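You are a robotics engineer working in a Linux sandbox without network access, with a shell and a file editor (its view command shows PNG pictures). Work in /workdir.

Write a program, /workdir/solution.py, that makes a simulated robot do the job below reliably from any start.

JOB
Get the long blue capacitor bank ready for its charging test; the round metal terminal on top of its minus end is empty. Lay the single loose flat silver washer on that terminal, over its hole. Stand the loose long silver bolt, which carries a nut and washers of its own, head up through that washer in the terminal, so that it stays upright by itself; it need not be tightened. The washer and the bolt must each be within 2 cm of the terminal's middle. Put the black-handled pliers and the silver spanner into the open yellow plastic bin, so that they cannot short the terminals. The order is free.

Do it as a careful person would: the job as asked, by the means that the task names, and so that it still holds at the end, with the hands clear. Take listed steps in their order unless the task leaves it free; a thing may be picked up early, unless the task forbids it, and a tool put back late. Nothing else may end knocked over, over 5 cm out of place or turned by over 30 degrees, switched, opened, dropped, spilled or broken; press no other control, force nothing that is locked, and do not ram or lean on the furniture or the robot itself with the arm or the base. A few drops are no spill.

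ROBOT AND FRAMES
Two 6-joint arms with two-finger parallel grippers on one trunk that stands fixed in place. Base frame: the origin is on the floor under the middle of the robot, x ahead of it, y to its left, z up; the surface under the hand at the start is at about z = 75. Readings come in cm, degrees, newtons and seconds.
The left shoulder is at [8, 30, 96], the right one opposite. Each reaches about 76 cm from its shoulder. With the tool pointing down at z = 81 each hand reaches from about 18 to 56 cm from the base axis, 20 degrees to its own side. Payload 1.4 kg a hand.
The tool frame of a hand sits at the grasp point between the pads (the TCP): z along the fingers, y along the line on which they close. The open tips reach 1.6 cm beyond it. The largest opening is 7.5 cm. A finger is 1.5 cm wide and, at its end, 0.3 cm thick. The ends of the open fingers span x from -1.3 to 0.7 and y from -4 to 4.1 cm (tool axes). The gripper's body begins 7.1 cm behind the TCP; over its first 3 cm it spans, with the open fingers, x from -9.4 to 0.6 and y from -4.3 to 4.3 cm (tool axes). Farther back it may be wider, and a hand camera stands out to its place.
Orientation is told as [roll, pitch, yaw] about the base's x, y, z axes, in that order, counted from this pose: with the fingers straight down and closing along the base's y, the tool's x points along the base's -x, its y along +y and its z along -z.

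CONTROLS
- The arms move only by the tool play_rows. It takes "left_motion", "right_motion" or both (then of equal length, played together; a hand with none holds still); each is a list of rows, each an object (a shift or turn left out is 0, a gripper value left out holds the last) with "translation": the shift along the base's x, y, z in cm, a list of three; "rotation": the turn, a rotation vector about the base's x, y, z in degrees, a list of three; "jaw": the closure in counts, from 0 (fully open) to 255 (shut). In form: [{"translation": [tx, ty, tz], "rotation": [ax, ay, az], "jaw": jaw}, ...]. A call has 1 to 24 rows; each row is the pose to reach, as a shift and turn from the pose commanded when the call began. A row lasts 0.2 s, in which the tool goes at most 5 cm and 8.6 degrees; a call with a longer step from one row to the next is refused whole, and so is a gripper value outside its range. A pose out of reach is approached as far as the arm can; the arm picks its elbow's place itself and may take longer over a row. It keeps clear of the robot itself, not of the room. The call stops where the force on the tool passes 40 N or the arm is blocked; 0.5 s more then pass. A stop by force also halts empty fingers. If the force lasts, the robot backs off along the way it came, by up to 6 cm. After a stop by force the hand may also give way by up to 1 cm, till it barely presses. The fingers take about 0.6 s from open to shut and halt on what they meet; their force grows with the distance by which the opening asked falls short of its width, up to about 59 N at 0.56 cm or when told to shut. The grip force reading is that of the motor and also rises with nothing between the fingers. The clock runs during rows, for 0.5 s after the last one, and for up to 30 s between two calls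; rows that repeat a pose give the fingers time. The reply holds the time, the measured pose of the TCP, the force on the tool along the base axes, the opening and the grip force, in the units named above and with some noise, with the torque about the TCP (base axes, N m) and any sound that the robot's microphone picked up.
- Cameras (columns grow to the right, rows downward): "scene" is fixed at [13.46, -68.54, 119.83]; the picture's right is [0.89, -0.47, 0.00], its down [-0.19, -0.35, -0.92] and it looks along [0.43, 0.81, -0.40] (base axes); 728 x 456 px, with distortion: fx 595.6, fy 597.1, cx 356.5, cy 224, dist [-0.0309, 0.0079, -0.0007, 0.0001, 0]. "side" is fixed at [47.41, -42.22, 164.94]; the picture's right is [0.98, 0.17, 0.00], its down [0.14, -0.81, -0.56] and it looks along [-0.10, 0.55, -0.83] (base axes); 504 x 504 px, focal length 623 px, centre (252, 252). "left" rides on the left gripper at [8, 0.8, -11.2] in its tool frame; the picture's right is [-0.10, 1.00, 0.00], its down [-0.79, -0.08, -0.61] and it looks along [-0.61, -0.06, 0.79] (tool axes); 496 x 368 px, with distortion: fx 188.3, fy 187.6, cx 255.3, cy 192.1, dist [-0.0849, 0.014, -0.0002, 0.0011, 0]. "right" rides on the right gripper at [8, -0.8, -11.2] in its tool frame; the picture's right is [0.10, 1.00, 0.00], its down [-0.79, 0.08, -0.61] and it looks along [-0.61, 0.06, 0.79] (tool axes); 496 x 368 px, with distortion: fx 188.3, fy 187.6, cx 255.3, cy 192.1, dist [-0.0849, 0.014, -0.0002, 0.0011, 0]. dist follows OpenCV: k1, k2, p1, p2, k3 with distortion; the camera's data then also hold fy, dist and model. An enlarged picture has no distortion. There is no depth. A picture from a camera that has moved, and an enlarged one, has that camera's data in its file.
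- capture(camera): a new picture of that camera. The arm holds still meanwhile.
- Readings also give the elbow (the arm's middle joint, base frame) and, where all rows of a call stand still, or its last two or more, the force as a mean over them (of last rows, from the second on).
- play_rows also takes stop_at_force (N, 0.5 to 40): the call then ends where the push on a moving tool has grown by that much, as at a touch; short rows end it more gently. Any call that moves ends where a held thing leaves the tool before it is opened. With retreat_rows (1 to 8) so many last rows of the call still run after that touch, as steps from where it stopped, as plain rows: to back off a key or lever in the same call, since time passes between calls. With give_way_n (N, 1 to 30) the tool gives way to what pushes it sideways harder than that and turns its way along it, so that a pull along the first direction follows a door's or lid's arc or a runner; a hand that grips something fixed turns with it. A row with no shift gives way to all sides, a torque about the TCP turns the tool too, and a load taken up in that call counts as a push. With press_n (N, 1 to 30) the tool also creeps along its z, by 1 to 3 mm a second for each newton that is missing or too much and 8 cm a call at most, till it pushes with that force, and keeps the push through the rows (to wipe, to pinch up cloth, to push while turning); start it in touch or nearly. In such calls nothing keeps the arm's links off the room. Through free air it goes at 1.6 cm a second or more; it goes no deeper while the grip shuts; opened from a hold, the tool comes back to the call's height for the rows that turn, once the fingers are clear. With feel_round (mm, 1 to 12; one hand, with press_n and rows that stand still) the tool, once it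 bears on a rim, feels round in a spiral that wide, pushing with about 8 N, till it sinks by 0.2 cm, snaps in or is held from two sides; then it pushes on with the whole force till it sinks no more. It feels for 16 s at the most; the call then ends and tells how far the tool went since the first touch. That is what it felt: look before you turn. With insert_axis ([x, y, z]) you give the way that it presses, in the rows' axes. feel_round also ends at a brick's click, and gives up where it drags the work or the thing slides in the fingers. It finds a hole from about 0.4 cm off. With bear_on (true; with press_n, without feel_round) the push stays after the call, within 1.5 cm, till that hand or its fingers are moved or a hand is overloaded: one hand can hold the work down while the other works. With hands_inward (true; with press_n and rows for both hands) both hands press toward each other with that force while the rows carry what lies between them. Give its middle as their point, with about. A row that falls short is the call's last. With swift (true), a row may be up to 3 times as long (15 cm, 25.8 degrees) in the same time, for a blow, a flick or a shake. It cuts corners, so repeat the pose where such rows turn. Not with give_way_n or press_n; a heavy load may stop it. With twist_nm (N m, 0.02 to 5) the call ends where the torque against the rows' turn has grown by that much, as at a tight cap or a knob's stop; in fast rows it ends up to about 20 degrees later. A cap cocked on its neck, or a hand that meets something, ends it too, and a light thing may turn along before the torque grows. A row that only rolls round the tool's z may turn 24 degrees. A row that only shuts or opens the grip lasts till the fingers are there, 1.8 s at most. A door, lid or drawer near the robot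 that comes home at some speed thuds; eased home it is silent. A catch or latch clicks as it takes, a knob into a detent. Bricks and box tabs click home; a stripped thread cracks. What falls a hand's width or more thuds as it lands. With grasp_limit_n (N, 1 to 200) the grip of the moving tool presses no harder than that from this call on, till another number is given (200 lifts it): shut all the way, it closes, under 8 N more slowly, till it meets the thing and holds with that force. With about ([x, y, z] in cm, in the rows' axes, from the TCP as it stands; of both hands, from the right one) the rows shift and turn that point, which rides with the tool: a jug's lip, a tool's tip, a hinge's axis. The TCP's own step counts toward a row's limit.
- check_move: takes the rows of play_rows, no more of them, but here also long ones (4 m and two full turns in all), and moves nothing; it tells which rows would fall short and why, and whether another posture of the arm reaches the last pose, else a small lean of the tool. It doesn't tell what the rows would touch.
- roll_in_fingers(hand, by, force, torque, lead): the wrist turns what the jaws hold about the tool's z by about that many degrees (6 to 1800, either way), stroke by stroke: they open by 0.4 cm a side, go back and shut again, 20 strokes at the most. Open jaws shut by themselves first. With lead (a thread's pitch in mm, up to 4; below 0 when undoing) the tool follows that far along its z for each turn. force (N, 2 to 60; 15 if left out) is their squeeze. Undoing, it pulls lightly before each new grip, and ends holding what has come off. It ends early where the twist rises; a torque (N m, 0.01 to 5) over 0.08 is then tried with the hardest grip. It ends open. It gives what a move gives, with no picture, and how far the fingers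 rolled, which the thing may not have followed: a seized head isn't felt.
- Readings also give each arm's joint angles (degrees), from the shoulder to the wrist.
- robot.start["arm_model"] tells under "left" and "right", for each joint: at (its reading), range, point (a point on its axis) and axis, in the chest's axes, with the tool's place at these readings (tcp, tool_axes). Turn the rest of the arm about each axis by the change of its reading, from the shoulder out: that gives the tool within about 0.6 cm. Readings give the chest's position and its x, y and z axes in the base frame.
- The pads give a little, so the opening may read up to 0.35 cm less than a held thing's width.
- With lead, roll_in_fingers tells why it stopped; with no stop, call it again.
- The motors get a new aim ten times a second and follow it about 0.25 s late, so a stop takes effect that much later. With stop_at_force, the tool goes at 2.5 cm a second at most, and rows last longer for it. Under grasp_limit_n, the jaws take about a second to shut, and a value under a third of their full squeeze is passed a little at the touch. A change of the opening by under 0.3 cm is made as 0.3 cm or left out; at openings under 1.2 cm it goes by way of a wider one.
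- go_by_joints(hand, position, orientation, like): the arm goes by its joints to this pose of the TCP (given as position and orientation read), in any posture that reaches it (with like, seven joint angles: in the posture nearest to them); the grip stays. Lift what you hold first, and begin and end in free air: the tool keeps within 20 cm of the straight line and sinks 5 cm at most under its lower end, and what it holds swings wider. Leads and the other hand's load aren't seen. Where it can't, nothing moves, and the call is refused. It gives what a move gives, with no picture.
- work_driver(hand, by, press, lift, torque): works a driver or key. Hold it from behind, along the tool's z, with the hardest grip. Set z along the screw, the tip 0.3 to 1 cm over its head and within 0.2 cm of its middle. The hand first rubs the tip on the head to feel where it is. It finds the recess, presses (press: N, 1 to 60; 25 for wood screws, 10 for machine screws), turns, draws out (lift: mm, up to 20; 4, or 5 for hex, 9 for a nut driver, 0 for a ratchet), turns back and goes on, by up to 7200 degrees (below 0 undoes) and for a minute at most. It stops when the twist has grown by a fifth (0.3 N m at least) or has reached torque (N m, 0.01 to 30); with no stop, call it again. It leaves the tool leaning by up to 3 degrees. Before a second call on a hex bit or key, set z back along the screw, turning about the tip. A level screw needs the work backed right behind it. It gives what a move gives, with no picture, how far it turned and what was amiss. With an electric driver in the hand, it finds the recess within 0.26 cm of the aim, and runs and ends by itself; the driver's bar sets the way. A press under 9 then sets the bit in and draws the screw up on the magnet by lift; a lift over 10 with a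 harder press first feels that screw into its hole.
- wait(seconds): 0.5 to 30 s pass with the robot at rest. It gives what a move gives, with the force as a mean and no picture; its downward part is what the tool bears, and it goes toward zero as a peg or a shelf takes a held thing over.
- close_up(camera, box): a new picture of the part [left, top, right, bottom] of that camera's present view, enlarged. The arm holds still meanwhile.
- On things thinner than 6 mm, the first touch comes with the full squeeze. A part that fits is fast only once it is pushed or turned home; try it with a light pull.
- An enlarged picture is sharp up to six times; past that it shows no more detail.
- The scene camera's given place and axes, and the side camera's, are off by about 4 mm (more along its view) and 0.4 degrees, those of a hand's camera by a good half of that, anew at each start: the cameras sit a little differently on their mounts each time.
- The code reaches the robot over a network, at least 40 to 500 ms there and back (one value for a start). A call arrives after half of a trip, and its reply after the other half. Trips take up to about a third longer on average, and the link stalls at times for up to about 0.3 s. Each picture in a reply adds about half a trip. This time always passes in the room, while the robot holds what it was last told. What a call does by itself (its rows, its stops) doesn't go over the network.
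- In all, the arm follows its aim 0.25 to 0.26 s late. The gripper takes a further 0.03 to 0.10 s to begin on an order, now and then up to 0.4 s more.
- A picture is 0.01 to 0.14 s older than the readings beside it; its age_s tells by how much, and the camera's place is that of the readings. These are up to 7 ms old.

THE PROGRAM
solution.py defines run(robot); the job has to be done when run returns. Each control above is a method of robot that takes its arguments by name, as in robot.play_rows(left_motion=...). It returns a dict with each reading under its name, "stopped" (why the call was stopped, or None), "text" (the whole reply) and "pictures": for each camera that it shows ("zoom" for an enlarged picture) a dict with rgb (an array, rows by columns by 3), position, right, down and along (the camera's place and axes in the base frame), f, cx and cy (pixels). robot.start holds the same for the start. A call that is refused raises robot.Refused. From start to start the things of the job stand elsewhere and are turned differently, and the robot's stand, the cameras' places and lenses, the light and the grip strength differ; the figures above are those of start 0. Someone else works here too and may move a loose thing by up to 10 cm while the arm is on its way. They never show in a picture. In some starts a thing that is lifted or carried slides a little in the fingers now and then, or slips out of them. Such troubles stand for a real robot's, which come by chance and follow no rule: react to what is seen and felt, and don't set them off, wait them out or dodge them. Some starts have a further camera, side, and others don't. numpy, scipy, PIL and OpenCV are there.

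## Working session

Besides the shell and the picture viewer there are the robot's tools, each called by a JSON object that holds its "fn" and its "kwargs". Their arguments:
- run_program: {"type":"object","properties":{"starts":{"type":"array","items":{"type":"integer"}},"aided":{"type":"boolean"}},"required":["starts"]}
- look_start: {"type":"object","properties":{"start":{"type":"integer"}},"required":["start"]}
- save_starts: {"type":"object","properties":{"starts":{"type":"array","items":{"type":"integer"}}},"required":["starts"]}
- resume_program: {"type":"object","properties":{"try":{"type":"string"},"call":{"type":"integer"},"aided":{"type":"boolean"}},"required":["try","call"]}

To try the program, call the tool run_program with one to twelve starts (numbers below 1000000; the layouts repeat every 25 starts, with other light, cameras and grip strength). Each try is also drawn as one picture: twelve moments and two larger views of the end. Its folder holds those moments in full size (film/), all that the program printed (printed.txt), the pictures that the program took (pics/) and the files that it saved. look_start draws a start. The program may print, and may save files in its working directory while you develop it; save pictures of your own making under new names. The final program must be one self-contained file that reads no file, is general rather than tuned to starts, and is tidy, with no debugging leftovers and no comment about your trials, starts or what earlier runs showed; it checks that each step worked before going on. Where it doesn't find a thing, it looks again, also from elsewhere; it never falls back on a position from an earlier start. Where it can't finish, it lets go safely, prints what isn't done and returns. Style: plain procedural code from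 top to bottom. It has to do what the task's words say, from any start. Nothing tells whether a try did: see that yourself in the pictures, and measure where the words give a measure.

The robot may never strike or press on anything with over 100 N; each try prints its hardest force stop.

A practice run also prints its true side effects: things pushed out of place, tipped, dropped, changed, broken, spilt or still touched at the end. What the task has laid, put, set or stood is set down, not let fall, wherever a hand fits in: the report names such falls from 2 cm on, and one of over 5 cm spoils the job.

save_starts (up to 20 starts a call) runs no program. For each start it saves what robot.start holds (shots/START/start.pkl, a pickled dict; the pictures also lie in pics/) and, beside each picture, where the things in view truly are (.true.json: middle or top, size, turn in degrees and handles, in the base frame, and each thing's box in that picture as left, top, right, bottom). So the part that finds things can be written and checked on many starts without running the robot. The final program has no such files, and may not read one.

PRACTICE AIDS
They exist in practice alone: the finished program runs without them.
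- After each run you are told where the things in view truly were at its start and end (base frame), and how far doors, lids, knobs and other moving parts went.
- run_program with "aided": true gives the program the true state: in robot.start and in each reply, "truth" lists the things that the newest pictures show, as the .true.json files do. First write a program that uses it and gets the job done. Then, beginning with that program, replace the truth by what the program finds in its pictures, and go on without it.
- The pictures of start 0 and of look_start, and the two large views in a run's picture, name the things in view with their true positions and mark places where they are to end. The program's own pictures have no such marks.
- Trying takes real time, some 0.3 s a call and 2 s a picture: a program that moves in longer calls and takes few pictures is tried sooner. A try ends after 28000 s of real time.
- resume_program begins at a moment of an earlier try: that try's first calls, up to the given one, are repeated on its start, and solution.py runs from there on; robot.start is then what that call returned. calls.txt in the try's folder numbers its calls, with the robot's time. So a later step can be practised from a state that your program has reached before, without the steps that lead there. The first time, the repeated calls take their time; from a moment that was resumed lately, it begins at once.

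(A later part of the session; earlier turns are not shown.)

{"fn": "run_program", "kwargs": {"starts": [0,1,3,6], "aided": true}}

```text
start 0: the program crashed; ended at 1380 s after 850 calls; force stops 0; side effects: minus bolt is still touched; picture: runs/028_start0/film.png
truly, at the start (base frame, cm): washer middle [53.0, 10.0, 75.1], turned -90.0 degrees; supercapacitor bank middle [43.5, 34.9, 82.1], turned -82.0 degrees; minus terminal bolt middle [34.0, 25.0, 78.4], turned -90.0 degrees; pliers middle [38.8, 10.1, 75.6], turned 81.0 degrees; parts bin middle [53.9, -8.2, 81.2], turned 91.0 degrees; spanner middle [36.0, -9.0, 75.4], turned -90.0 degrees; minus terminal nut middle [34.0, 25.0, 76.5], turned to 90.0 degrees (shut 0.0, open 12470.0); minus terminal washer middle [34.0, 25.0, 75.8], slid to -0.02 (shut 0.0, open 4.3); marker pen middle [47.0, -34.0, 75.9], turned 7.0 degrees; pen middle [45.0, -41.0, 75.5], turned -6.0 degrees; glass fuse middle [57.0, -23.5, 75.3], turned -65.0 degrees; plus terminal washer middle [41.3, 50.6, 89.4], slid to -0.0 (shut 0.0, open 2.7); plus spring washer middle [41.3, 50.6, 89.6], slid to 0.03 (shut 0.0, open 2.8); plus terminal nut middle [41.3, 50.6, 90.0], turned to 90.0 degrees (shut 0.0, open 7862.0); plus terminal bolt middle [41.3, 50.6, 91.1], turned -82.0 degrees; pliers handle middle [36.7, 10.3, 75.6], turned to 5.0 degrees (shut 0.0, open 34.0)
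truly, at the end (base frame, cm): washer middle [45.7, 18.5, 89.4], turned -88.0 degrees; supercapacitor bank middle [43.5, 34.9, 82.1], turned -82.0 degrees; minus terminal bolt middle [34.0, 25.2, 81.3], turned -89.0 degrees; pliers middle [53.6, -10.1, 76.0], turned 6.0 degrees; parts bin middle [53.9, -8.2, 81.2], turned 91.0 degrees; spanner middle [53.5, -5.4, 75.8], turned 175.0 degrees; minus terminal nut middle [34.0, 25.2, 79.4], turned to 90.0 degrees (shut 0.0, open 12470.0); minus spring washer middle [34.0, 25.2, 78.9], slid to 0.03 (shut 0.0, open 4.4); minus terminal washer middle [34.0, 25.2, 78.7], slid to -0.02 (shut 0.0, open 4.3); adapter minus wire middle [53.0, 36.6, 75.2]; black meter lead middle [56.6, 32.2, 76.2]; black alligator clip lever middle [45.2, 4.0, 75.6], turned to -0.0 degrees (shut 0.0, open 38.0); black alligator clip middle [45.9, 4.3, 75.6], turned 138.0 degrees; red meter lead middle [56.8, 34.3, 76.4]; plus terminal washer middle [41.3, 50.6, 89.4], slid to -0.0 (shut 0.0, open 2.7); plus terminal nut middle [41.3, 50.6, 90.0], turned to 90.0 degrees (shut 0.0, open 7862.0)
truly, parts that move: minus terminal nut turns from 0 (shut) to 12470 (open) degrees: 90 at the start, 90 to 90 on the way, 90 at the end; minus terminal washer slides from 0 (shut) to 43 (open) mm: -0.2 at the start, -0.2 to -0.2 on the way, -0.2 at the end; plus terminal washer slides from 0 (shut) to 27 (open) mm: -0 at the start, -0 to -0 on the way, -0 at the end; plus spring washer slides from 0 (shut) to 28 (open) mm: 0.3 at the start, 0.3 to 0.3 on the way, 0.3 at the end; plus terminal nut turns from 0 (shut) to 7862 (open) degrees: 90 at the start, 90 to 90 on the way, 90 at the end; pliers handle turns from 0 (shut) to 34 (open) degrees: 5 at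 the start, -0 to 5 on the way, -0 at the end; black alligator clip lever turns from 0 (shut) to 38 (open) degrees: -0 at the start, -0 to -0 on the way, -0 at the end; multimeter range dial turns from 0 (shut) to 180 (open) degrees: 54 at the start, 54 to 54 on the way, 54 at the end
 is no longer where it was.
Setback with the bolt: the washer is no longer where it was.
Setback with the bolt: the washer is no longer where it was.
Traceback (most recent call last):
  File "solution.py", line 1298, in run
    try:go(robot)
        ~~^^^^^^^
  File "solution.py", line 1340, in go
    ck('washer',hands,room);persist(stand_bolt,room.bolt,(L,R),room)
                            ~~~~~~~^^^^^^^^^^^^^^^^^^^^^^^^^^^^^^^^^
  File "solution.py", line 1237, in persist
    step(hand, room, thing)
    ~~~~^^^^^^^^^^^^^^^^^^^
  File "solution.py", line 1210, in stand_bolt
    take(hand, room, bolt)
    ~~~~^^^^^^^^^^^^^^^^^^
  File "solution.py", line 1093, in take
    check_grip(hand, thing)
    ~~~~~~~~~~^^^^^^^^^^^^^
  File "solution.py", line 1067, in check_grip
    values = measure(hand, thing, thing.values, slack * thing.radius, tilt, doubt=0.9)
  File "solution.py", line 1304, in measure
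    TAG[0]=thing.name;n=len(LOG);out=_measure(hand,thing,values,*a,**k);f=LOG[-1].fits[-1]
                                     ~~~~~~~~^^^^^^^^^^^^^^^^^^^^^^^^^^
  File "solution.py", line 977, in measure
    view = look(hand, middle_of(thing, values), thing.radius + 2 * slack)
  File "solution.py", line 1258, in look
    v=_look(hand,target,radius);v.tag=tag or TAG[0];v.target=target;v.fits=[];v.call=CALLS[0];v.truth=TRUTH[0];LOG.append(v);return v
  File "solution.py", line 375, in look
    return hand_view(hand, hand.robot.close_up(camera=hand.name, box=box)["pictures"]["zoom"])
                           ~~~~~~~~~~~~~~~~~~~^^^^^^^^^^^^^^^^^^^^^^^^^^^
  File "solution.py", line 1272, in g
    if CALLS[0]>CAP[0]:raise RuntimeError('call cap')
                       ^^^^^^^^^^^^^^^^^^^^^^^^^^^^^^
RuntimeError: call cap

During handling of the above exception, another exception occurred:

Traceback (most recent call last):
  File "solution.py", line 1299, in run
    finally:save(robot)
            ~~~~^^^^^^^
  File "solution.py", line 1287, in save
    pickle.dump(dict(views=out,truth=robot.start.get('truth'),**extra),open('log.pkl','wb'))
    ~~~~~~~~~~~^^^^^^^^^^^^^^^^^^^^^^^^^^^^^^^^^^^^^^^^^^^^^^^^^^^^^^^^^^^^^^^^^^^^^^^^^^^^^
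_pickle.PicklingError: Can't pickle <function bolt_outline at 0x7fc8d0a84f40>: import of module '<run_path>' failed

start 1: the program ran to its end; ended at 857 s after 594 calls; force stops 0; side effects: none; picture: runs/028_start1/film.png
truly, at the start (base frame, cm): washer middle [48.0, 5.0, 75.1], turned -90.0 degrees; supercapacitor bank middle [38.5, 29.9, 82.1], turned -82.0 degrees; minus terminal bolt middle [29.0, 20.0, 78.4], turned -90.0 degrees; pliers middle [33.8, 5.1, 75.6], turned 81.0 degrees; parts bin middle [48.0, -17.0, 81.2], turned -90.0 degrees; spanner middle [28.6, -18.1, 75.4], turned 84.0 degrees; marker pen middle [42.0, -39.0, 75.9], turned 7.0 degrees; minus terminal nut middle [29.0, 20.0, 76.5], turned to 90.0 degrees (shut 0.0, open 12470.0); minus terminal washer middle [29.0, 20.0, 75.8], slid to -0.02 (shut 0.0, open 4.3); plus terminal washer middle [36.3, 45.6, 89.4], slid to -0.0 (shut 0.0, open 2.7); plus spring washer middle [36.3, 45.6, 89.6], slid to 0.03 (shut 0.0, open 2.8); plus terminal nut middle [36.3, 45.6, 90.0], turned to 90.0 degrees (shut 0.0, open 7862.0); plus terminal bolt middle [36.3, 45.6, 91.1], turned -82.0 degrees; glass fuse middle [52.0, -28.5, 75.3], turned -65.0 degrees; pen middle [40.0, -46.0, 75.5], turned -6.0 degrees; ceramic fuse middle [56.0, -29.7, 75.3], turned -105.0 degrees
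truly, at the end (base frame, cm): washer middle [41.2, 13.5, 89.4], turned -120.0 degrees; supercapacitor bank middle [38.5, 29.9, 82.1], turned -82.0 degrees; minus terminal bolt middle [41.0, 13.3, 92.7], turned -142.0 degrees; pliers middle [47.9, -17.3, 76.6], turned 0.0 degrees; parts bin middle [48.0, -16.8, 81.2], turned -90.0 degrees; spanner middle [47.9, -18.6, 75.8], turned 0.0 degrees; plus terminal bolt middle [36.3, 45.6, 91.1], turned -82.0 degrees; plus terminal nut middle [36.3, 45.6, 90.0], turned to 90.0 degrees (shut 0.0, open 7862.0); plus terminal washer middle [36.3, 45.6, 89.4], slid to -0.0 (shut 0.0, open 2.7); minus terminal nut middle [41.0, 13.3, 90.8], turned to 90.0 degrees (shut 0.0, open 12470.0); minus spring washer middle [41.0, 13.3, 90.4], slid to 0.03 (shut 0.0, open 4.4); minus terminal washer middle [41.0, 13.3, 90.1], slid to -0.02 (shut 0.0, open 4.3); marker pen middle [42.0, -39.0, 75.9], turned 7.0 degrees; pen middle [40.0, -46.0, 75.5], turned -6.0 degrees; adapter plus wire middle [46.4, 39.0, 75.4]; adapter minus wire middle [48.0, 31.6, 75.2]
truly, parts that move: minus terminal nut turns from 0 (shut) to 12470 (open) degrees: 90 at the start, 90 to 90 on the way, 90 at the end; minus terminal washer slides from 0 (shut) to 43 (open) mm: -0.2 at the start, -0.2 to -0.2 on the way, -0.2 at the end; plus terminal washer slides from 0 (shut) to 27 (open) mm: -0 at the start, -0.1 to -0 on the way, -0 at the end; plus spring washer slides from 0 (shut) to 28 (open) mm: 0.3 at the start, 0.3 to 0.3 on the way, 0.3 at the end; plus terminal nut turns from 0 (shut) to 7862 (open) degrees: 90 at the start, 90 to 90 on the way, 90 at the end; pliers handle turns from 0 (shut) to 34 (open) degrees: 5 at the start, -0 to 5 on the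 way, -0 at the end; black alligator clip lever turns from 0 (shut) to 38 (open) degrees: -0 at the start, -0 to -0 on the way, -0 at the end; multimeter range dial turns from 0 (shut) to 180 (open) degrees: 54 at the start, 54 to 54 on the way, 54 at the end
Setback with the bolt: the left camera does not find the bolt.
Setback with the bolt: a pose is out of the right arm's reach.

start 3: the program ran to its end; ended at 1058 s after 768 calls; force stops 0; side effects: none; picture: runs/028_start3/film.png
truly, at the start (base frame, cm): washer middle [58.0, 10.0, 75.1], turned -90.0 degrees; supercapacitor bank middle [48.5, 34.9, 82.1], turned -82.0 degrees; minus terminal bolt middle [39.0, 25.0, 78.4], turned -90.0 degrees; pliers middle [43.8, 10.1, 75.6], turned 81.0 degrees; parts bin middle [58.0, -12.0, 81.2], turned -90.0 degrees; spanner middle [38.2, -10.0, 75.4], turned 83.0 degrees; minus terminal nut middle [39.0, 25.0, 76.5], turned to 90.0 degrees (shut 0.0, open 12470.0); minus terminal washer middle [39.0, 25.0, 75.8], slid to -0.02 (shut 0.0, open 4.3); marker pen middle [52.0, -34.0, 75.9], turned 7.0 degrees; pen middle [50.0, -41.0, 75.5], turned -6.0 degrees; plus terminal washer middle [46.3, 50.6, 89.4], slid to -0.0 (shut 0.0, open 2.7); plus spring washer middle [46.3, 50.6, 89.6], slid to 0.03 (shut 0.0, open 2.8); plus terminal nut middle [46.3, 50.6, 90.0], turned to 90.0 degrees (shut 0.0, open 7862.0); plus terminal bolt middle [46.3, 50.6, 91.1], turned -82.0 degrees; adapter minus wire middle [58.0, 36.6, 75.2]; pliers handle middle [41.7, 10.3, 75.6], turned to 5.0 degrees (shut 0.0, open 34.0)
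truly, at the end (base frame, cm): washer middle [58.0, 10.0, 75.1], turned -90.0 degrees; supercapacitor bank middle [48.5, 34.9, 82.1], turned -82.0 degrees; minus terminal bolt middle [39.0, 25.0, 78.4], turned -90.0 degrees; pliers middle [57.3, -12.0, 76.5], turned 3.0 degrees; parts bin middle [58.0, -12.0, 81.2], turned -90.0 degrees; spanner middle [57.6, -13.5, 75.8], turned -1.0 degrees; minus terminal nut middle [39.0, 25.0, 76.5], turned to 90.0 degrees (shut 0.0, open 12470.0); minus terminal washer middle [39.0, 25.0, 75.8], slid to -0.02 (shut 0.0, open 4.3); plus terminal bolt middle [46.3, 50.6, 91.1], turned -82.0 degrees; plus terminal nut middle [46.3, 50.6, 90.0], turned to 90.0 degrees (shut 0.0, open 7862.0); plus terminal washer middle [46.3, 50.6, 89.4], slid to -0.0 (shut 0.0, open 2.7); pen middle [50.0, -41.0, 75.5], turned -6.0 degrees; marker pen middle [52.0, -34.0, 75.9], turned 7.0 degrees; adapter minus wire middle [58.0, 36.6, 75.2]; adapter plus wire middle [56.4, 44.0, 75.4]; notebook middle [52.0, -53.0, 75.6], turned -96.0 degrees
truly, parts that move: minus terminal nut turns from 0 (shut) to 12470 (open) degrees: 90 at the start, 90 to 90 on the way, 90 at the end; minus terminal washer slides from 0 (shut) to 43 (open) mm: -0.2 at the start, -0.2 to -0.2 on the way, -0.2 at the end; plus terminal washer slides from 0 (shut) to 27 (open) mm: -0 at the start, -0 to -0 on the way, -0 at the end; plus spring washer slides from 0 (shut) to 28 (open) mm: 0.3 at the start, 0.3 to 0.3 on the way, 0.3 at the end; plus terminal nut turns from 0 (shut) to 7862 (open) degrees: 90 at the start, 90 to 90 on the way, 90 at the end; pliers handle turns from 0 (shut) to 34 (open) degrees: 5 at the start, -0 to 5 on the way, 0 at the end; black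 alligator clip lever turns from 0 (shut) to 38 (open) degrees: -0 at the start, -0 to -0 on the way, -0 at the end; minus spring washer slides from 0 (shut) to 44 (open) mm: 0.3 at the start, 0.3 to 0.3 on the way, 0.3 at the end
Setback with the washer: a pose is out of the left arm's reach.
Setback with the washer: there is no room to take the washer.
Setback with the washer: a pose is out of the left arm's reach.
Setback with the washer: there is no room to take the washer.
Setback with the washer: a pose is out of the left arm's reach.
Setback with the washer: there is no room to take the washer.
Setback with the washer: a pose is out of the left arm's reach.

start 6: the program crashed; ended at 1332 s after 850 calls; force stops 0; side effects: none; picture: runs/028_start6/film.png
truly, at the start (base frame, cm): washer middle [48.0, 0.0, 75.1], turned -90.0 degrees; supercapacitor bank middle [38.5, 24.9, 82.1], turned -82.0 degrees; minus terminal bolt middle [29.0, 15.0, 78.4], turned -90.0 degrees; pliers middle [33.8, 0.1, 75.6], turned 81.0 degrees; parts bin middle [51.8, -19.4, 81.2], turned 81.0 degrees; spanner middle [30.0, -29.9, 75.4], turned -75.0 degrees; plus terminal washer middle [36.3, 40.6, 89.4], slid to -0.0 (shut 0.0, open 2.7); plus terminal nut middle [36.3, 40.6, 90.0], turned to 90.0 degrees (shut 0.0, open 7862.0); plus terminal bolt middle [36.3, 40.6, 91.1], turned -82.0 degrees; glass fuse middle [52.0, -33.5, 75.3], turned -65.0 degrees; marker pen middle [42.0, -44.0, 75.9], turned 7.0 degrees; minus terminal nut middle [29.0, 15.0, 76.5], turned to 90.0 degrees (shut 0.0, open 12470.0); minus terminal washer middle [29.0, 15.0, 75.8], slid to -0.02 (shut 0.0, open 4.3); adapter plus wire middle [46.4, 34.0, 75.4]; ceramic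 fuse middle [56.0, -34.7, 75.3], turned -105.0 degrees; adapter minus wire middle [48.0, 26.6, 75.2]
truly, at the end (base frame, cm): washer middle [41.4, 8.4, 89.4], turned -105.0 degrees; supercapacitor bank middle [38.5, 24.9, 82.1], turned -82.0 degrees; minus terminal bolt middle [28.9, 15.0, 78.4], turned -88.0 degrees; pliers middle [51.0, -21.2, 76.2], turned -4.0 degrees; parts bin middle [51.8, -19.4, 81.2], turned 81.0 degrees; spanner middle [53.1, -17.7, 75.8], turned -15.0 degrees; plus terminal bolt middle [36.3, 40.6, 91.1], turned -82.0 degrees; plus terminal nut middle [36.3, 40.6, 90.0], turned to 90.0 degrees (shut 0.0, open 7862.0); plus terminal washer middle [36.3, 40.6, 89.4], slid to -0.0 (shut 0.0, open 2.7); minus terminal nut middle [28.9, 15.0, 76.5], turned to 90.0 degrees (shut 0.0, open 12470.0); minus spring washer middle [28.9, 15.0, 76.1], slid to 0.03 (shut 0.0, open 4.4); minus terminal washer middle [28.9, 15.0, 75.8], slid to -0.02 (shut 0.0, open 4.3); marker pen middle [42.0, -44.0, 75.9], turned 7.0 degrees; adapter plus wire middle [46.4, 34.0, 75.4]; adapter plus wire middle [45.5, 42.3, 75.5]; red tape flag middle [46.9, 39.6, 75.2], turned -90.0 degrees
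truly, parts that move: plus terminal washer slides from 0 (shut) to 27 (open) mm: -0 at the start, -0 to -0 on the way, -0 at the end; plus terminal nut turns from 0 (shut) to 7862 (open) degrees: 90 at the start, 90 to 90 on the way, 90 at the end; minus terminal nut turns from 0 (shut) to 12470 (open) degrees: 90 at the start, 90 to 90 on the way, 90 at the end; minus terminal washer slides from 0 (shut) to 43 (open) mm: -0.2 at the start, -0.2 to -0.2 on the way, -0.2 at the end; black alligator clip lever turns from 0 (shut) to 38 (open) degrees: -0 at the start, -0 to -0 on the way, -0 at the end; pliers handle turns from 0 (shut) to 34 (open) degrees: 5 at the start, -0 to 5 on the way, -0 at the end; plus spring washer slides from 0 (shut) to 28 (open) mm: 0.3 at the start, 0.3 to 0.3 on the way, 0.3 at the end; multimeter range dial turns from 0 (shut) to 180 (open) degrees: 54 at the start, 54 to 54 on the way, 54 at the end
Setback with the spanner: the right arm stopped: stopped in row 5 (right hand): the held thing left the tool; the commanded pose is now the measured one.
Setback with the bolt: the bolt's thread does not catch.
Setback with the bolt: the bolt's thread does not catch.
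Setback with the bolt: the washer is no longer where it was.
Setback with the bolt: the washer is no longer where it was.
Traceback (most recent call last):
  File "solution.py", line 1298, in run
    try:go(robot)
        ~~^^^^^^^
  File "solution.py", line 1340, in go
    ck('washer',hands,room);persist(stand_bolt,room.bolt,(L,R),room)
                            ~~~~~~~^^^^^^^^^^^^^^^^^^^^^^^^^^^^^^^^^
  File "solution.py", line 1236, in persist
    map_room(hands, room)
    ~~~~~~~~^^^^^^^^^^^^^
  File "solution.py", line 1039, in map_room
    park(hand)
    ~~~~^^^^^^
  File "solution.py", line 510, in park
    travel(hand, (np.array([28.0, hand.side * 32, CRUISE]), attitude(0, 10)), step=4.0)
    ~~~~~~^^^^^^^^^^^^^^^^^^^^^^^^^^^^^^^^^^^^^^^^^^^^^^^^^^^^^^^^^^^^^^^^^^^^^^^^^^^^^
  File "solution.py", line 287, in travel
    move(hand, *up[1:], *across, *down, step=step)
    ~~~~^^^^^^^^^^^^^^^^^^^^^^^^^^^^^^^^^^^^^^^^^^
  File "solution.py", line 273, in move
    play(hand, rows + poses[-1:])
    ~~~~^^^^^^^^^^^^^^^^^^^^^^^^^
  File "solution.py", line 250, in play
    hand.reading = hand.robot.play_rows(**{hand.name + "_motion": rows}, **options)
                   ~~~~~~~~~~~~~~~~~~~~^^^^^^^^^^^^^^^^^^^^^^^^^^^^^^^^^^^^^^^^^^^^
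  File "solution.py", line 1272, in g
    if CALLS[0]>CAP[0]:raise RuntimeError('call cap')
                       ^^^^^^^^^^^^^^^^^^^^^^^^^^^^^^
RuntimeError: call cap
```

```bash
cd /workdir; for s in 0; do echo == $s; sed -n '/checkpoint pliers/,$p' runs/028_start$s/log.txt | grep -v settle | cut -c1-190 | head -42; done; echo == 1;  sed -n '/checkpoint pliers/,$p' runs/028_start1/log.txt | grep -v settle | cut -c1-190 | head -70
```

```text
== 0
checkpoint pliers call 211
  214 washer ok   0.48 [52.88  9.61 73.95  0.    0.    0.    0.  ] d [ 0.54 -0.39 -1.3   0.  ] w 7.5 tip [45.94 12.95 99.56] [53.0, 10.0, 75.1] -90.0 0
  plan [ 0.  -5.5 10.7  0.   0.   0.   0.   0.  -6.9  0.   0. ] 1.2
  218 washer ok   0.45 [53.08  9.88 74.81  0.    0.    0.    0.  ] d [0.2  0.27 0.85 0.  ] w 3.28 tip [52.89  9.55 79.53] [53.0, 10.0, 75.1] -90.0 0
  223 washer ok   0.53 [53.11  9.93 74.89  0.    0.    0.    0.  ] d [0.03 0.06 0.08 0.  ] w 3.28 tip [52.78  9.85 76.96] [53.0, 10.0, 75.1] -90.0 0
  233 washer ok   0.48 [53.12 10.01 74.95  0.    0.    0.    0.  ] d [0.01 0.07 0.06 0.  ] w 3.28 tip [53.01  9.92 75.2 ] [53.0, 10.0, 75.1] -90.0 0
  240 washer ok   0.54 [53.32  9.85 74.89  0.02  0.   -0.    0.  ] d [ 0.19 -0.16 -0.06  0.  ] w 2.29 tip [52.95  9.96 74.71] [53.2, 9.9, 75.1] -81.0 0
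  245 washer ok   0.48 [53.08  9.99 77.44  0.05  0.02 -0.05  0.  ] d [ 0.03  0.05 -0.05  0.  ] w 2.29 tip [52.69 10.05 77.32] [52.9, 10.0, 77.6] -81.0 1
  plan [ 0.   0.   0.  -8.4  0.   0. ] 1.1
  249 washer ok   0.60 [45.49 18.05 91.7  -0.01 -0.01 -8.2   0.  ] d [-0.02 -0.05 -0.06  0.  ] w 2.29 tip [45.11 18.22 91.62] [45.3, 18.1, 91.8] -89.0 2
  251 terminal ok   0.49 [45.87 18.32 89.18  0.    0.    0.    0.  ] d [ 0.32  0.19 -0.17  0.  ] w 2.29 tip [45.1  18.23 91.62] [43.5, 34.9, 82.1] -82.0 0
  plan [ 0.  0.  0. -7.  0.  0.] 1.7
  256 washer ok   0.51 [45.72 18.33 89.43  0.    0.    0.    0.  ] d [-0.14  0.01  0.    0.  ] w 2.29 tip [45.46 18.44 89.18] [45.7, 18.4, 89.5] -88.0 1
  261 washer ok   0.49 [45.67 18.26 89.43  0.    0.    0.    0.  ] d [-0.05 -0.07  0.    0.  ] w 3.89 tip [45.15 18.37 91.66] [45.7, 18.4, 89.4] -88.0 0
offset [-0.2  -0.06  0.25]
checkpoint washer call 263
  266 bolt ok   0.63 [32.97 24.75 74.64  0.02  0.    0.    0.  ] d [-0.53 -0.09 -0.36  0.  ] w 7.49 tip [20.67 26.57 99.48] [34.0, 25.0, 78.4] -90.0 0
  plan [  0.  -72.8  10.    0.    0.    0.    0.    0.   69.7   0.    0. ] 2.4
  270 bolt ok   0.58 [33.65 24.69 75.04  0.02  0.01  0.    0.  ] d [ 0.68 -0.06  0.4   0.  ] w 3.2 tip [33.28 25.23 85.01] [34.0, 25.0, 78.4] -90.0 0
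  274 bolt ok   0.62 [33.77 24.62 75.04  0.02  0.    0.    0.  ] d [ 0.12 -0.07  0.    0.  ] w 3.2 tip [33.64 25.13 81.89] [34.0, 25.0, 78.4] -90.0 0
  277 bolt ok   0.60 [33.84 24.53 74.95  0.02  0.    0.    0.  ] d [ 0.07 -0.09 -0.09  0.  ] w 3.2 tip [33.81 25.03 80.17] [34.0, 25.0, 78.4] -90.0 0
  289 bolt ok   0.62 [33.87 24.49 74.96  0.01 -0.   -0.    0.  ] d [ 0.02 -0.04  0.    0.  ] w 1.56 tip [33.82 24.91 80.07] [34.0, 25.0, 78.4] -90.0 1
  293 bolt ok   0.59 [33.66 24.62 77.96  0.02  0.    0.03  0.  ] d [0.   0.04 0.12 0.  ] w 1.56 tip [33.64 24.99 82.95] [33.8, 25.0, 81.3] -90.0 1
  plan [ 0.   0.   0.  72.2  0.   0. ] 2.3
  297 bolt ok   0.61 [45.69 18.38 91.37  0.01 -0.01 72.1   0.  ] d [-0.06  0.03 -0.    0.  ] w 1.56 tip [45.44 18.36 96.37] [45.7, 18.5, 94.8] -18.0 1
  299 washer MISS 0.27 [45.88 18.23 89.25  0.    0.    0.    0.  ] d [ 0.21 -0.03 -0.18  0.  ] w 1.56 tip [45.44 18.36 96.37] [45.7, 18.4, 89.4] -88.0 0
Setback with the bolt: the washer is no longer where it was.
matches [538, 753]
  397 bolt ok   0.63 [33.54 24.72 74.93  0.02  0.    0.    0.  ] d [-0.3   0.18 -0.01  0.  ] w 7.5 tip [21.85 26.45 99.64] [34.1, 25.0, 78.4] -90.0 0
  plan [  0.  -76.8  10.    0.    0.    0.    0.    0.   73.8   0.    0. ] 2.5
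  401 bolt ok   0.60 [33.73 24.75 75.01  0.03  0.01  0.    0.  ] d [0.19 0.03 0.07 0.  ] w 3.16 tip [33.81 25.11 85.43] [34.1, 25.0, 78.4] -90.0 0
  405 bolt ok   0.63 [33.75 24.65 74.93  0.03 -0.    0.    0.  ] d [ 0.02 -0.1  -0.08  0.  ] w 3.16 tip [33.82 25.2  81.88] [34.1, 25.0, 78.4] -90.0 0
  409 bolt ok   0.61 [33.77 24.63 74.94  0.03 -0.    0.    0.  ] d [ 0.03 -0.02  0.01  0.  ] w 3.16 tip [33.86 25.04 80.1 ] [34.1, 25.0, 78.4] -90.0 0
  419 bolt ok   0.62 [33.79 24.63 74.92  0.02 -0.   -0.    0.  ] d [ 0.02  0.01 -0.02  0.  ] w 1.59 tip [33.84 25.06 80.04] [34.1, 25.0, 78.4] -90.0 0
  423 bolt ok   0.60 [33.57 24.74 77.86  0.03  0.    0.16  0.  ] d [-0.03  0.02  0.06  0.  ] w 1.59 tip [33.67 25.15 82.92] [33.8, 25.0, 81.3] -89.0 0
  plan [ 0.   0.   0.  73.6  0.   0. ] 2.3
  427 bolt ok   0.63 [45.77 18.47 91.57  0.01 -0.01 73.44  0.  ] d [-0.08  0.05  0.03  0.  ] w 1.59 tip [45.54 18.5  96.61] [45.4, 18.6, 95.2] -16.0 1
  429 washer MISS 0.28 [46.16 18.24 89.07  0.    0.    0.    0.  ] d [ 0.49 -0.01 -0.36  0.  ] w 1.59 tip [45.54 18.49 96.61] [45.7, 18.4, 89.4] -88.0 0
Setback with the bolt: the washer is no longer where it was.
matches [581, 724]
  524 bolt ok   0.60 [33.5  24.78 74.98  0.01  0.    0.    0.  ] d [-0.27  0.16  0.04  0.  ] w 7.5 tip [22.17 25.47 99.64] [34.1, 25.0, 78.4] -90.0 0
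  plan [  0.  -76.9  10.    0.    0.    0.    0.    0.   72.6   0.    0. ] 2.5
== 1
checkpoint pliers call 173
  176 washer ok   0.49 [47.97  4.68 74.34  0.    0.    0.    0.  ] d [ 0.3  -0.32 -0.91  0.  ] w 7.51 tip [42.47  8.3  99.52] [48.0, 5.0, 75.1] -90.0 0
  plan [  0.   -7.1  10.    0.    0.    0.    0.    0.  -24.    0.    0. ] 0.6
  180 washer ok   0.44 [48.16  5.12 75.1   0.    0.    0.    0.  ] d [0.19 0.44 0.75 0.  ] w 3.3 tip [47.77  4.47 80.22] [48.0, 5.0, 75.1] -90.0 0
  185 washer ok   0.59 [48.12  5.08 75.26  0.    0.    0.    0.  ] d [-0.04 -0.04  0.16  0.  ] w 3.3 tip [47.85  5.09 77.14] [48.0, 5.0, 75.1] -90.0 0
  194 washer ok   0.52 [48.08  5.06 75.33  0.    0.    0.    0.  ] d [-0.03 -0.02  0.07  0.  ] w 3.3 tip [47.91  5.1  75.38] [48.0, 5.0, 75.1] -90.0 0
  205 washer ok   0.55 [48.02  4.9  75.22  0.   -0.01  0.    0.  ] d [-0.06 -0.17 -0.11  0.  ] w 2.31 tip [47.98  4.94 75.03] [48.0, 4.8, 75.1] -89.0 0
  209 washer ok   0.53 [47.95  5.04 77.8   0.02  0.01  0.08  0.  ] d [ 0.06 -0.01 -0.1   0.  ] w 2.28 tip [47.86  5.1  77.71] [47.8, 5.0, 77.7] -89.0 1
  plan [  0.    0.    0.  -25.6   0.    0. ] 0.5
  213 washer ok   0.52 [ 40.66  13.43  92.2    0.01  -0.02 -25.56   0.  ] d [-0.02  0.    0.08  0.  ] w 2.28 tip [40.61 13.53 92.04] [40.5, 13.3, 92.0] -114.0 1
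  215 terminal ok   0.61 [40.87 13.52 89.52  0.    0.    0.    0.  ] d [ 0.16  0.13 -0.13  0.  ] w 2.28 tip [40.61 13.54 92.04] [38.5, 29.9, 82.1] -82.0 0
  plan [  0.    0.    0.  -23.9   0.    0. ] 0.7
  220 washer ok   0.47 [40.62 13.63 89.77  0.    0.    0.    0.  ] d [-0.24  0.11  0.    0.  ] w 2.28 tip [40.73 13.6  89.4 ] [40.7, 13.4, 89.4] -113.0 1
  224 washer ok   0.53 [40.56 13.48 89.77  0.    0.    0.    0.  ] d [-0.06 -0.15  0.    0.  ] w 3.88 tip [40.6  13.61 92.21] [40.7, 13.4, 89.4] -113.0 0
offset [-0.31 -0.04  0.25]
checkpoint washer call 226
  230 bolt MISS 0.18 [28.49 20.61 74.92 -0.01 -0.02  0.    0.  ] d [-0.35  0.61 -0.08  0.  ] w 7.48 tip [15.46 25.65 99.57] [29.0, 20.0, 78.4] -90.0 0
  233 bolt MISS 0.04 [46.74 54.12 75.4   0.04  0.    0.    0.  ] d [ 1.58 -0.05  0.4   0.  ] w 7.48 tip [41.13 51.75 99.47] [29.0, 20.0, 78.4] -90.0 0
  239 bolt MISS 0.08 [35.78 33.18 75.58 -0.01 -0.01  0.    0.  ] d [1.28 0.52 0.58 0.  ] w 7.48 tip [32.65 32.38 99.32] [29.0, 20.0, 78.4] -90.0 0
  242 bolt MISS 0.09 [22.3   7.   75.11  0.01 -0.02  0.    0.  ] d [0.3  1.33 0.11 0.  ] w 7.48 tip [20.94  7.43 99.43] [29.0, 20.0, 78.4] -90.0 0
  251 bolt MISS 0.05 [41.69 36.13 75.2   0.   -0.03  0.    0.  ] d [ 1.52 -0.54  0.2   0.  ] w 7.48 tip [37.74 36.23 99.5 ] [29.0, 20.0, 78.4] -90.0 0
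  254 bolt MISS 0.16 [27.13 17.73 74.71  0.03  0.11  0.    0.  ] d [-0.21 -0.27 -0.29  0.  ] w 7.48 tip [26.09 18.82 99.35] [29.0, 20.0, 78.4] -90.0 0
  263 bolt MISS 0.09 [41.5  56.57 74.95 -0.02 -0.02  0.    0.  ] d [-0.67 -0.26 -0.05  0.  ] w 7.48 tip [38.47 54.1  99.57] [29.0, 20.0, 78.4] -90.0 0
  266 bolt MISS 0.10 [42.05 10.24 74.83 -0.01  0.05  0.    0.  ] d [-0.11 -0.6  -0.17  0.  ] w 7.48 tip [38.   10.19 99.12] [29.0, 20.0, 78.4] -90.0 0
  275 bolt MISS 0.08 [37.4  20.56 74.9  -0.02  0.03  0.    0.  ] d [-0.1   0.89 -0.1   0.  ] w 7.48 tip [29.53 21.07 99.3 ] [29.0, 20.0, 78.4] -90.0 0
  278 bolt MISS 0.10 [19.65 -9.53 74.47  0.05  0.02  0.    0.  ] d [-0.01  0.14 -0.53  0.  ] w 7.48 tip [18.54 -5.71 99.45] [29.0, 20.0, 78.4] -90.0 0
  287 bolt MISS 0.14 [64.24 43.13 75.15 -0.    0.03  0.    0.  ] d [0.24 1.29 0.15 0.  ] w 7.48 tip [55.02 40.03 99.69] [29.0, 20.0, 78.4] -90.0 0
  290 bolt MISS 0.18 [55.07 38.51 74.95 -0.05 -0.04  0.    0.  ] d [ 0.23  0.01 -0.05  0.  ] w 7.48 tip [49.18 37.83 98.83] [29.0, 20.0, 78.4] -90.0 0
  299 bolt MISS 0.32 [48.08 43.01 74.56 -0.11 -0.07  0.    0.  ] d [ 0.41  0.51 -0.44  0.  ] w 7.48 tip [43.78 41.46 99.03] [29.0, 20.0, 78.4] -90.0 0
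  302 bolt MISS 0.17 [52.   57.26 75.24 -0.05  0.01  0.    0.  ] d [0.   0.59 0.24 0.  ] w 7.48 tip [46.14 53.29 99.73] [29.0, 20.0, 78.4] -90.0 0
  311 bolt MISS 0.18 [56.4  45.38 75.2   0.06  0.    0.    0.  ] d [-0.6  -0.62  0.2   0.  ] w 7.48 tip [50.35 44.13 99.56] [29.0, 20.0, 78.4] -90.0 0
  315 bolt MISS 0.19 [35.8  33.96 75.46 -0.   -0.01  0.    0.  ] d [0.13 0.63 0.46 0.  ] w 7.48 tip [27.7  32.47 99.34] [29.0, 20.0, 78.4] -90.0 0
  324 bolt MISS 0.14 [47.19 20.82 75.21  0.03  0.02  0.    0.  ] d [0.86 1.99 0.21 0.  ] w 7.48 tip [43.67 20.52 98.99] [29.0, 20.0, 78.4] -90.0 0
  327 bolt MISS 0.15 [ 36.41 -18.51  74.87   0.11  -0.04   0.     0.  ] d [ 0.57 -0.01 -0.13  0.  ] w 7.48 tip [ 31.41 -11.04  99.63] [29.0, 20.0, 78.4] -90.0 0
  337 bolt MISS 0.10 [38.91 39.58 74.99  0.05  0.02  0.    0.  ] d [ 0.07 -1.25 -0.01  0.  ] w 7.48 tip [36.67 40.15 99.23] [29.0, 20.0, 78.4] -90.0 0
  340 bolt MISS 0.19 [70.64 57.5  74.59 -0.02 -0.    0.    0.  ] d [-1.19  0.67 -0.41  0.  ] w 7.48 tip [58.08 51.01 99.98] [29.0, 20.0, 78.4] -90.0 0
  350 bolt MISS 0.05 [ 26.77 -46.73  74.92   0.    -0.01   0.     0.  ] d [-0.23  0.44 -0.08  0.  ] w 7.48 tip [ 22.98 -25.91  99.74] [29.0, 20.0, 78.4] -90.0 0
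  359 bolt MISS 0.16 [ 38.13 -15.72  74.55  -0.01   0.05   0.     0.  ] d [-0.87  0.11 -0.45  0.  ] w 7.48 tip [34.52 -8.92 98.71] [29.0, 20.0, 78.4] -90.0 0
Setback with the bolt: the left camera does not find the bolt.
matches [827, 721]
  450 bolt ok   0.54 [28.61 20.02 75.2   0.02 -0.01  0.    0.  ] d [-0.22  0.02  0.2   0.  ] w 7.51 tip [25.34  6.86 99.3 ] [29.0, 20.0, 78.4] -90.0 0
  plan [ 0.  75.6 32.8  0.   0.   0.   0.   0.   5.1  0.   0. ] 1.2
  454 bolt ok   0.60 [28.54 19.92 75.12  0.02 -0.01  0.    0.  ] d [-0.07 -0.1  -0.07  0.  ] w 3.23 tip [28.88 19.75 86.43] [29.0, 20.0, 78.4] -90.0 0
  459 bolt ok   0.57 [28.57 19.98 75.06  0.01 -0.01  0.    0.  ] d [ 0.03  0.06 -0.06  0.  ] w 3.23 tip [28.61 19.51 82.19] [29.0, 20.0, 78.4] -90.0 0
  468 bolt ok   0.57 [28.66 19.95 75.06  0.01 -0.01  0.    0.  ] d [ 0.09 -0.04 -0.    0.  ] w 3.23 tip [28.54 19.42 80.14] [29.0, 20.0, 78.4] -90.0 0
  480 bolt ok   0.55 [28.65 19.94 75.07  0.03 -0.01  0.    0.  ] d [-0.01 -0.    0.01  0.  ] w 1.6 tip [28.68 19.48 80.19] [29.0, 20.0, 78.4] -90.0 1
  484 bolt ok   0.52 [28.52 19.43 77.43  0.03  0.   -0.07  0.  ] d [ 0.04 -0.02  0.07  0.  ] w 1.6 tip [28.55 19.07 82.5 ] [28.8, 19.5, 80.7] -90.0 2
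  plan [0.  0.  0.  7.1 0.  0. ] 1.3
  489 bolt ok   0.55 [41.06 13.61 92.77 -0.03 -0.04  6.82  0.  ] d [-0.03 -0.04 -0.07  0.  ] w 1.6 tip [40.8  13.04 97.87] [40.8, 13.4, 96.3] -83.0 3
  491 washer ok   0.65 [40.76 13.67 89.27  0.    0.    0.    0.  ] d [ 0.19  0.18 -0.5   0.  ] w 1.6 tip [40.8  13.04 97.87] [40.7, 13.4, 89.4] -113.0 0
  plan [0.  0.  0.  7.4 0.  0. ] 3.6
  499 bolt ok   0.57 [41.   13.53 89.41 -0.    0.01  7.4   0.  ] d [ 0.01 -0.09  0.02  0.  ] w 1.6 tip [40.89 13.25 94.52] [40.9, 13.5, 92.9] -83.0 2
Setback with the bolt: a pose is out of the right arm's reach.
matches [695, 673]
  590 bolt ok   0.56 [41.04 13.46 89.55  0.01  0.01  7.4   0.  ] d [ 0.04 -0.08  0.13  0.  ] w 7.48 tip [ 39.37  14.41 100.32] [41.0, 13.3, 92.7] -142.0 0
  592 bolt ok   0.56 [41.06 13.44 89.51  0.01  0.01  7.4   0.  ] d [ 0.02 -0.01 -0.04  0.  ] w 7.48 tip [ 39.37  14.41 100.33] [41.0, 13.3, 92.7] -142.0 0
bolt 0.2592157061805171 0.4852558727583727 [0.01 0.01]
```

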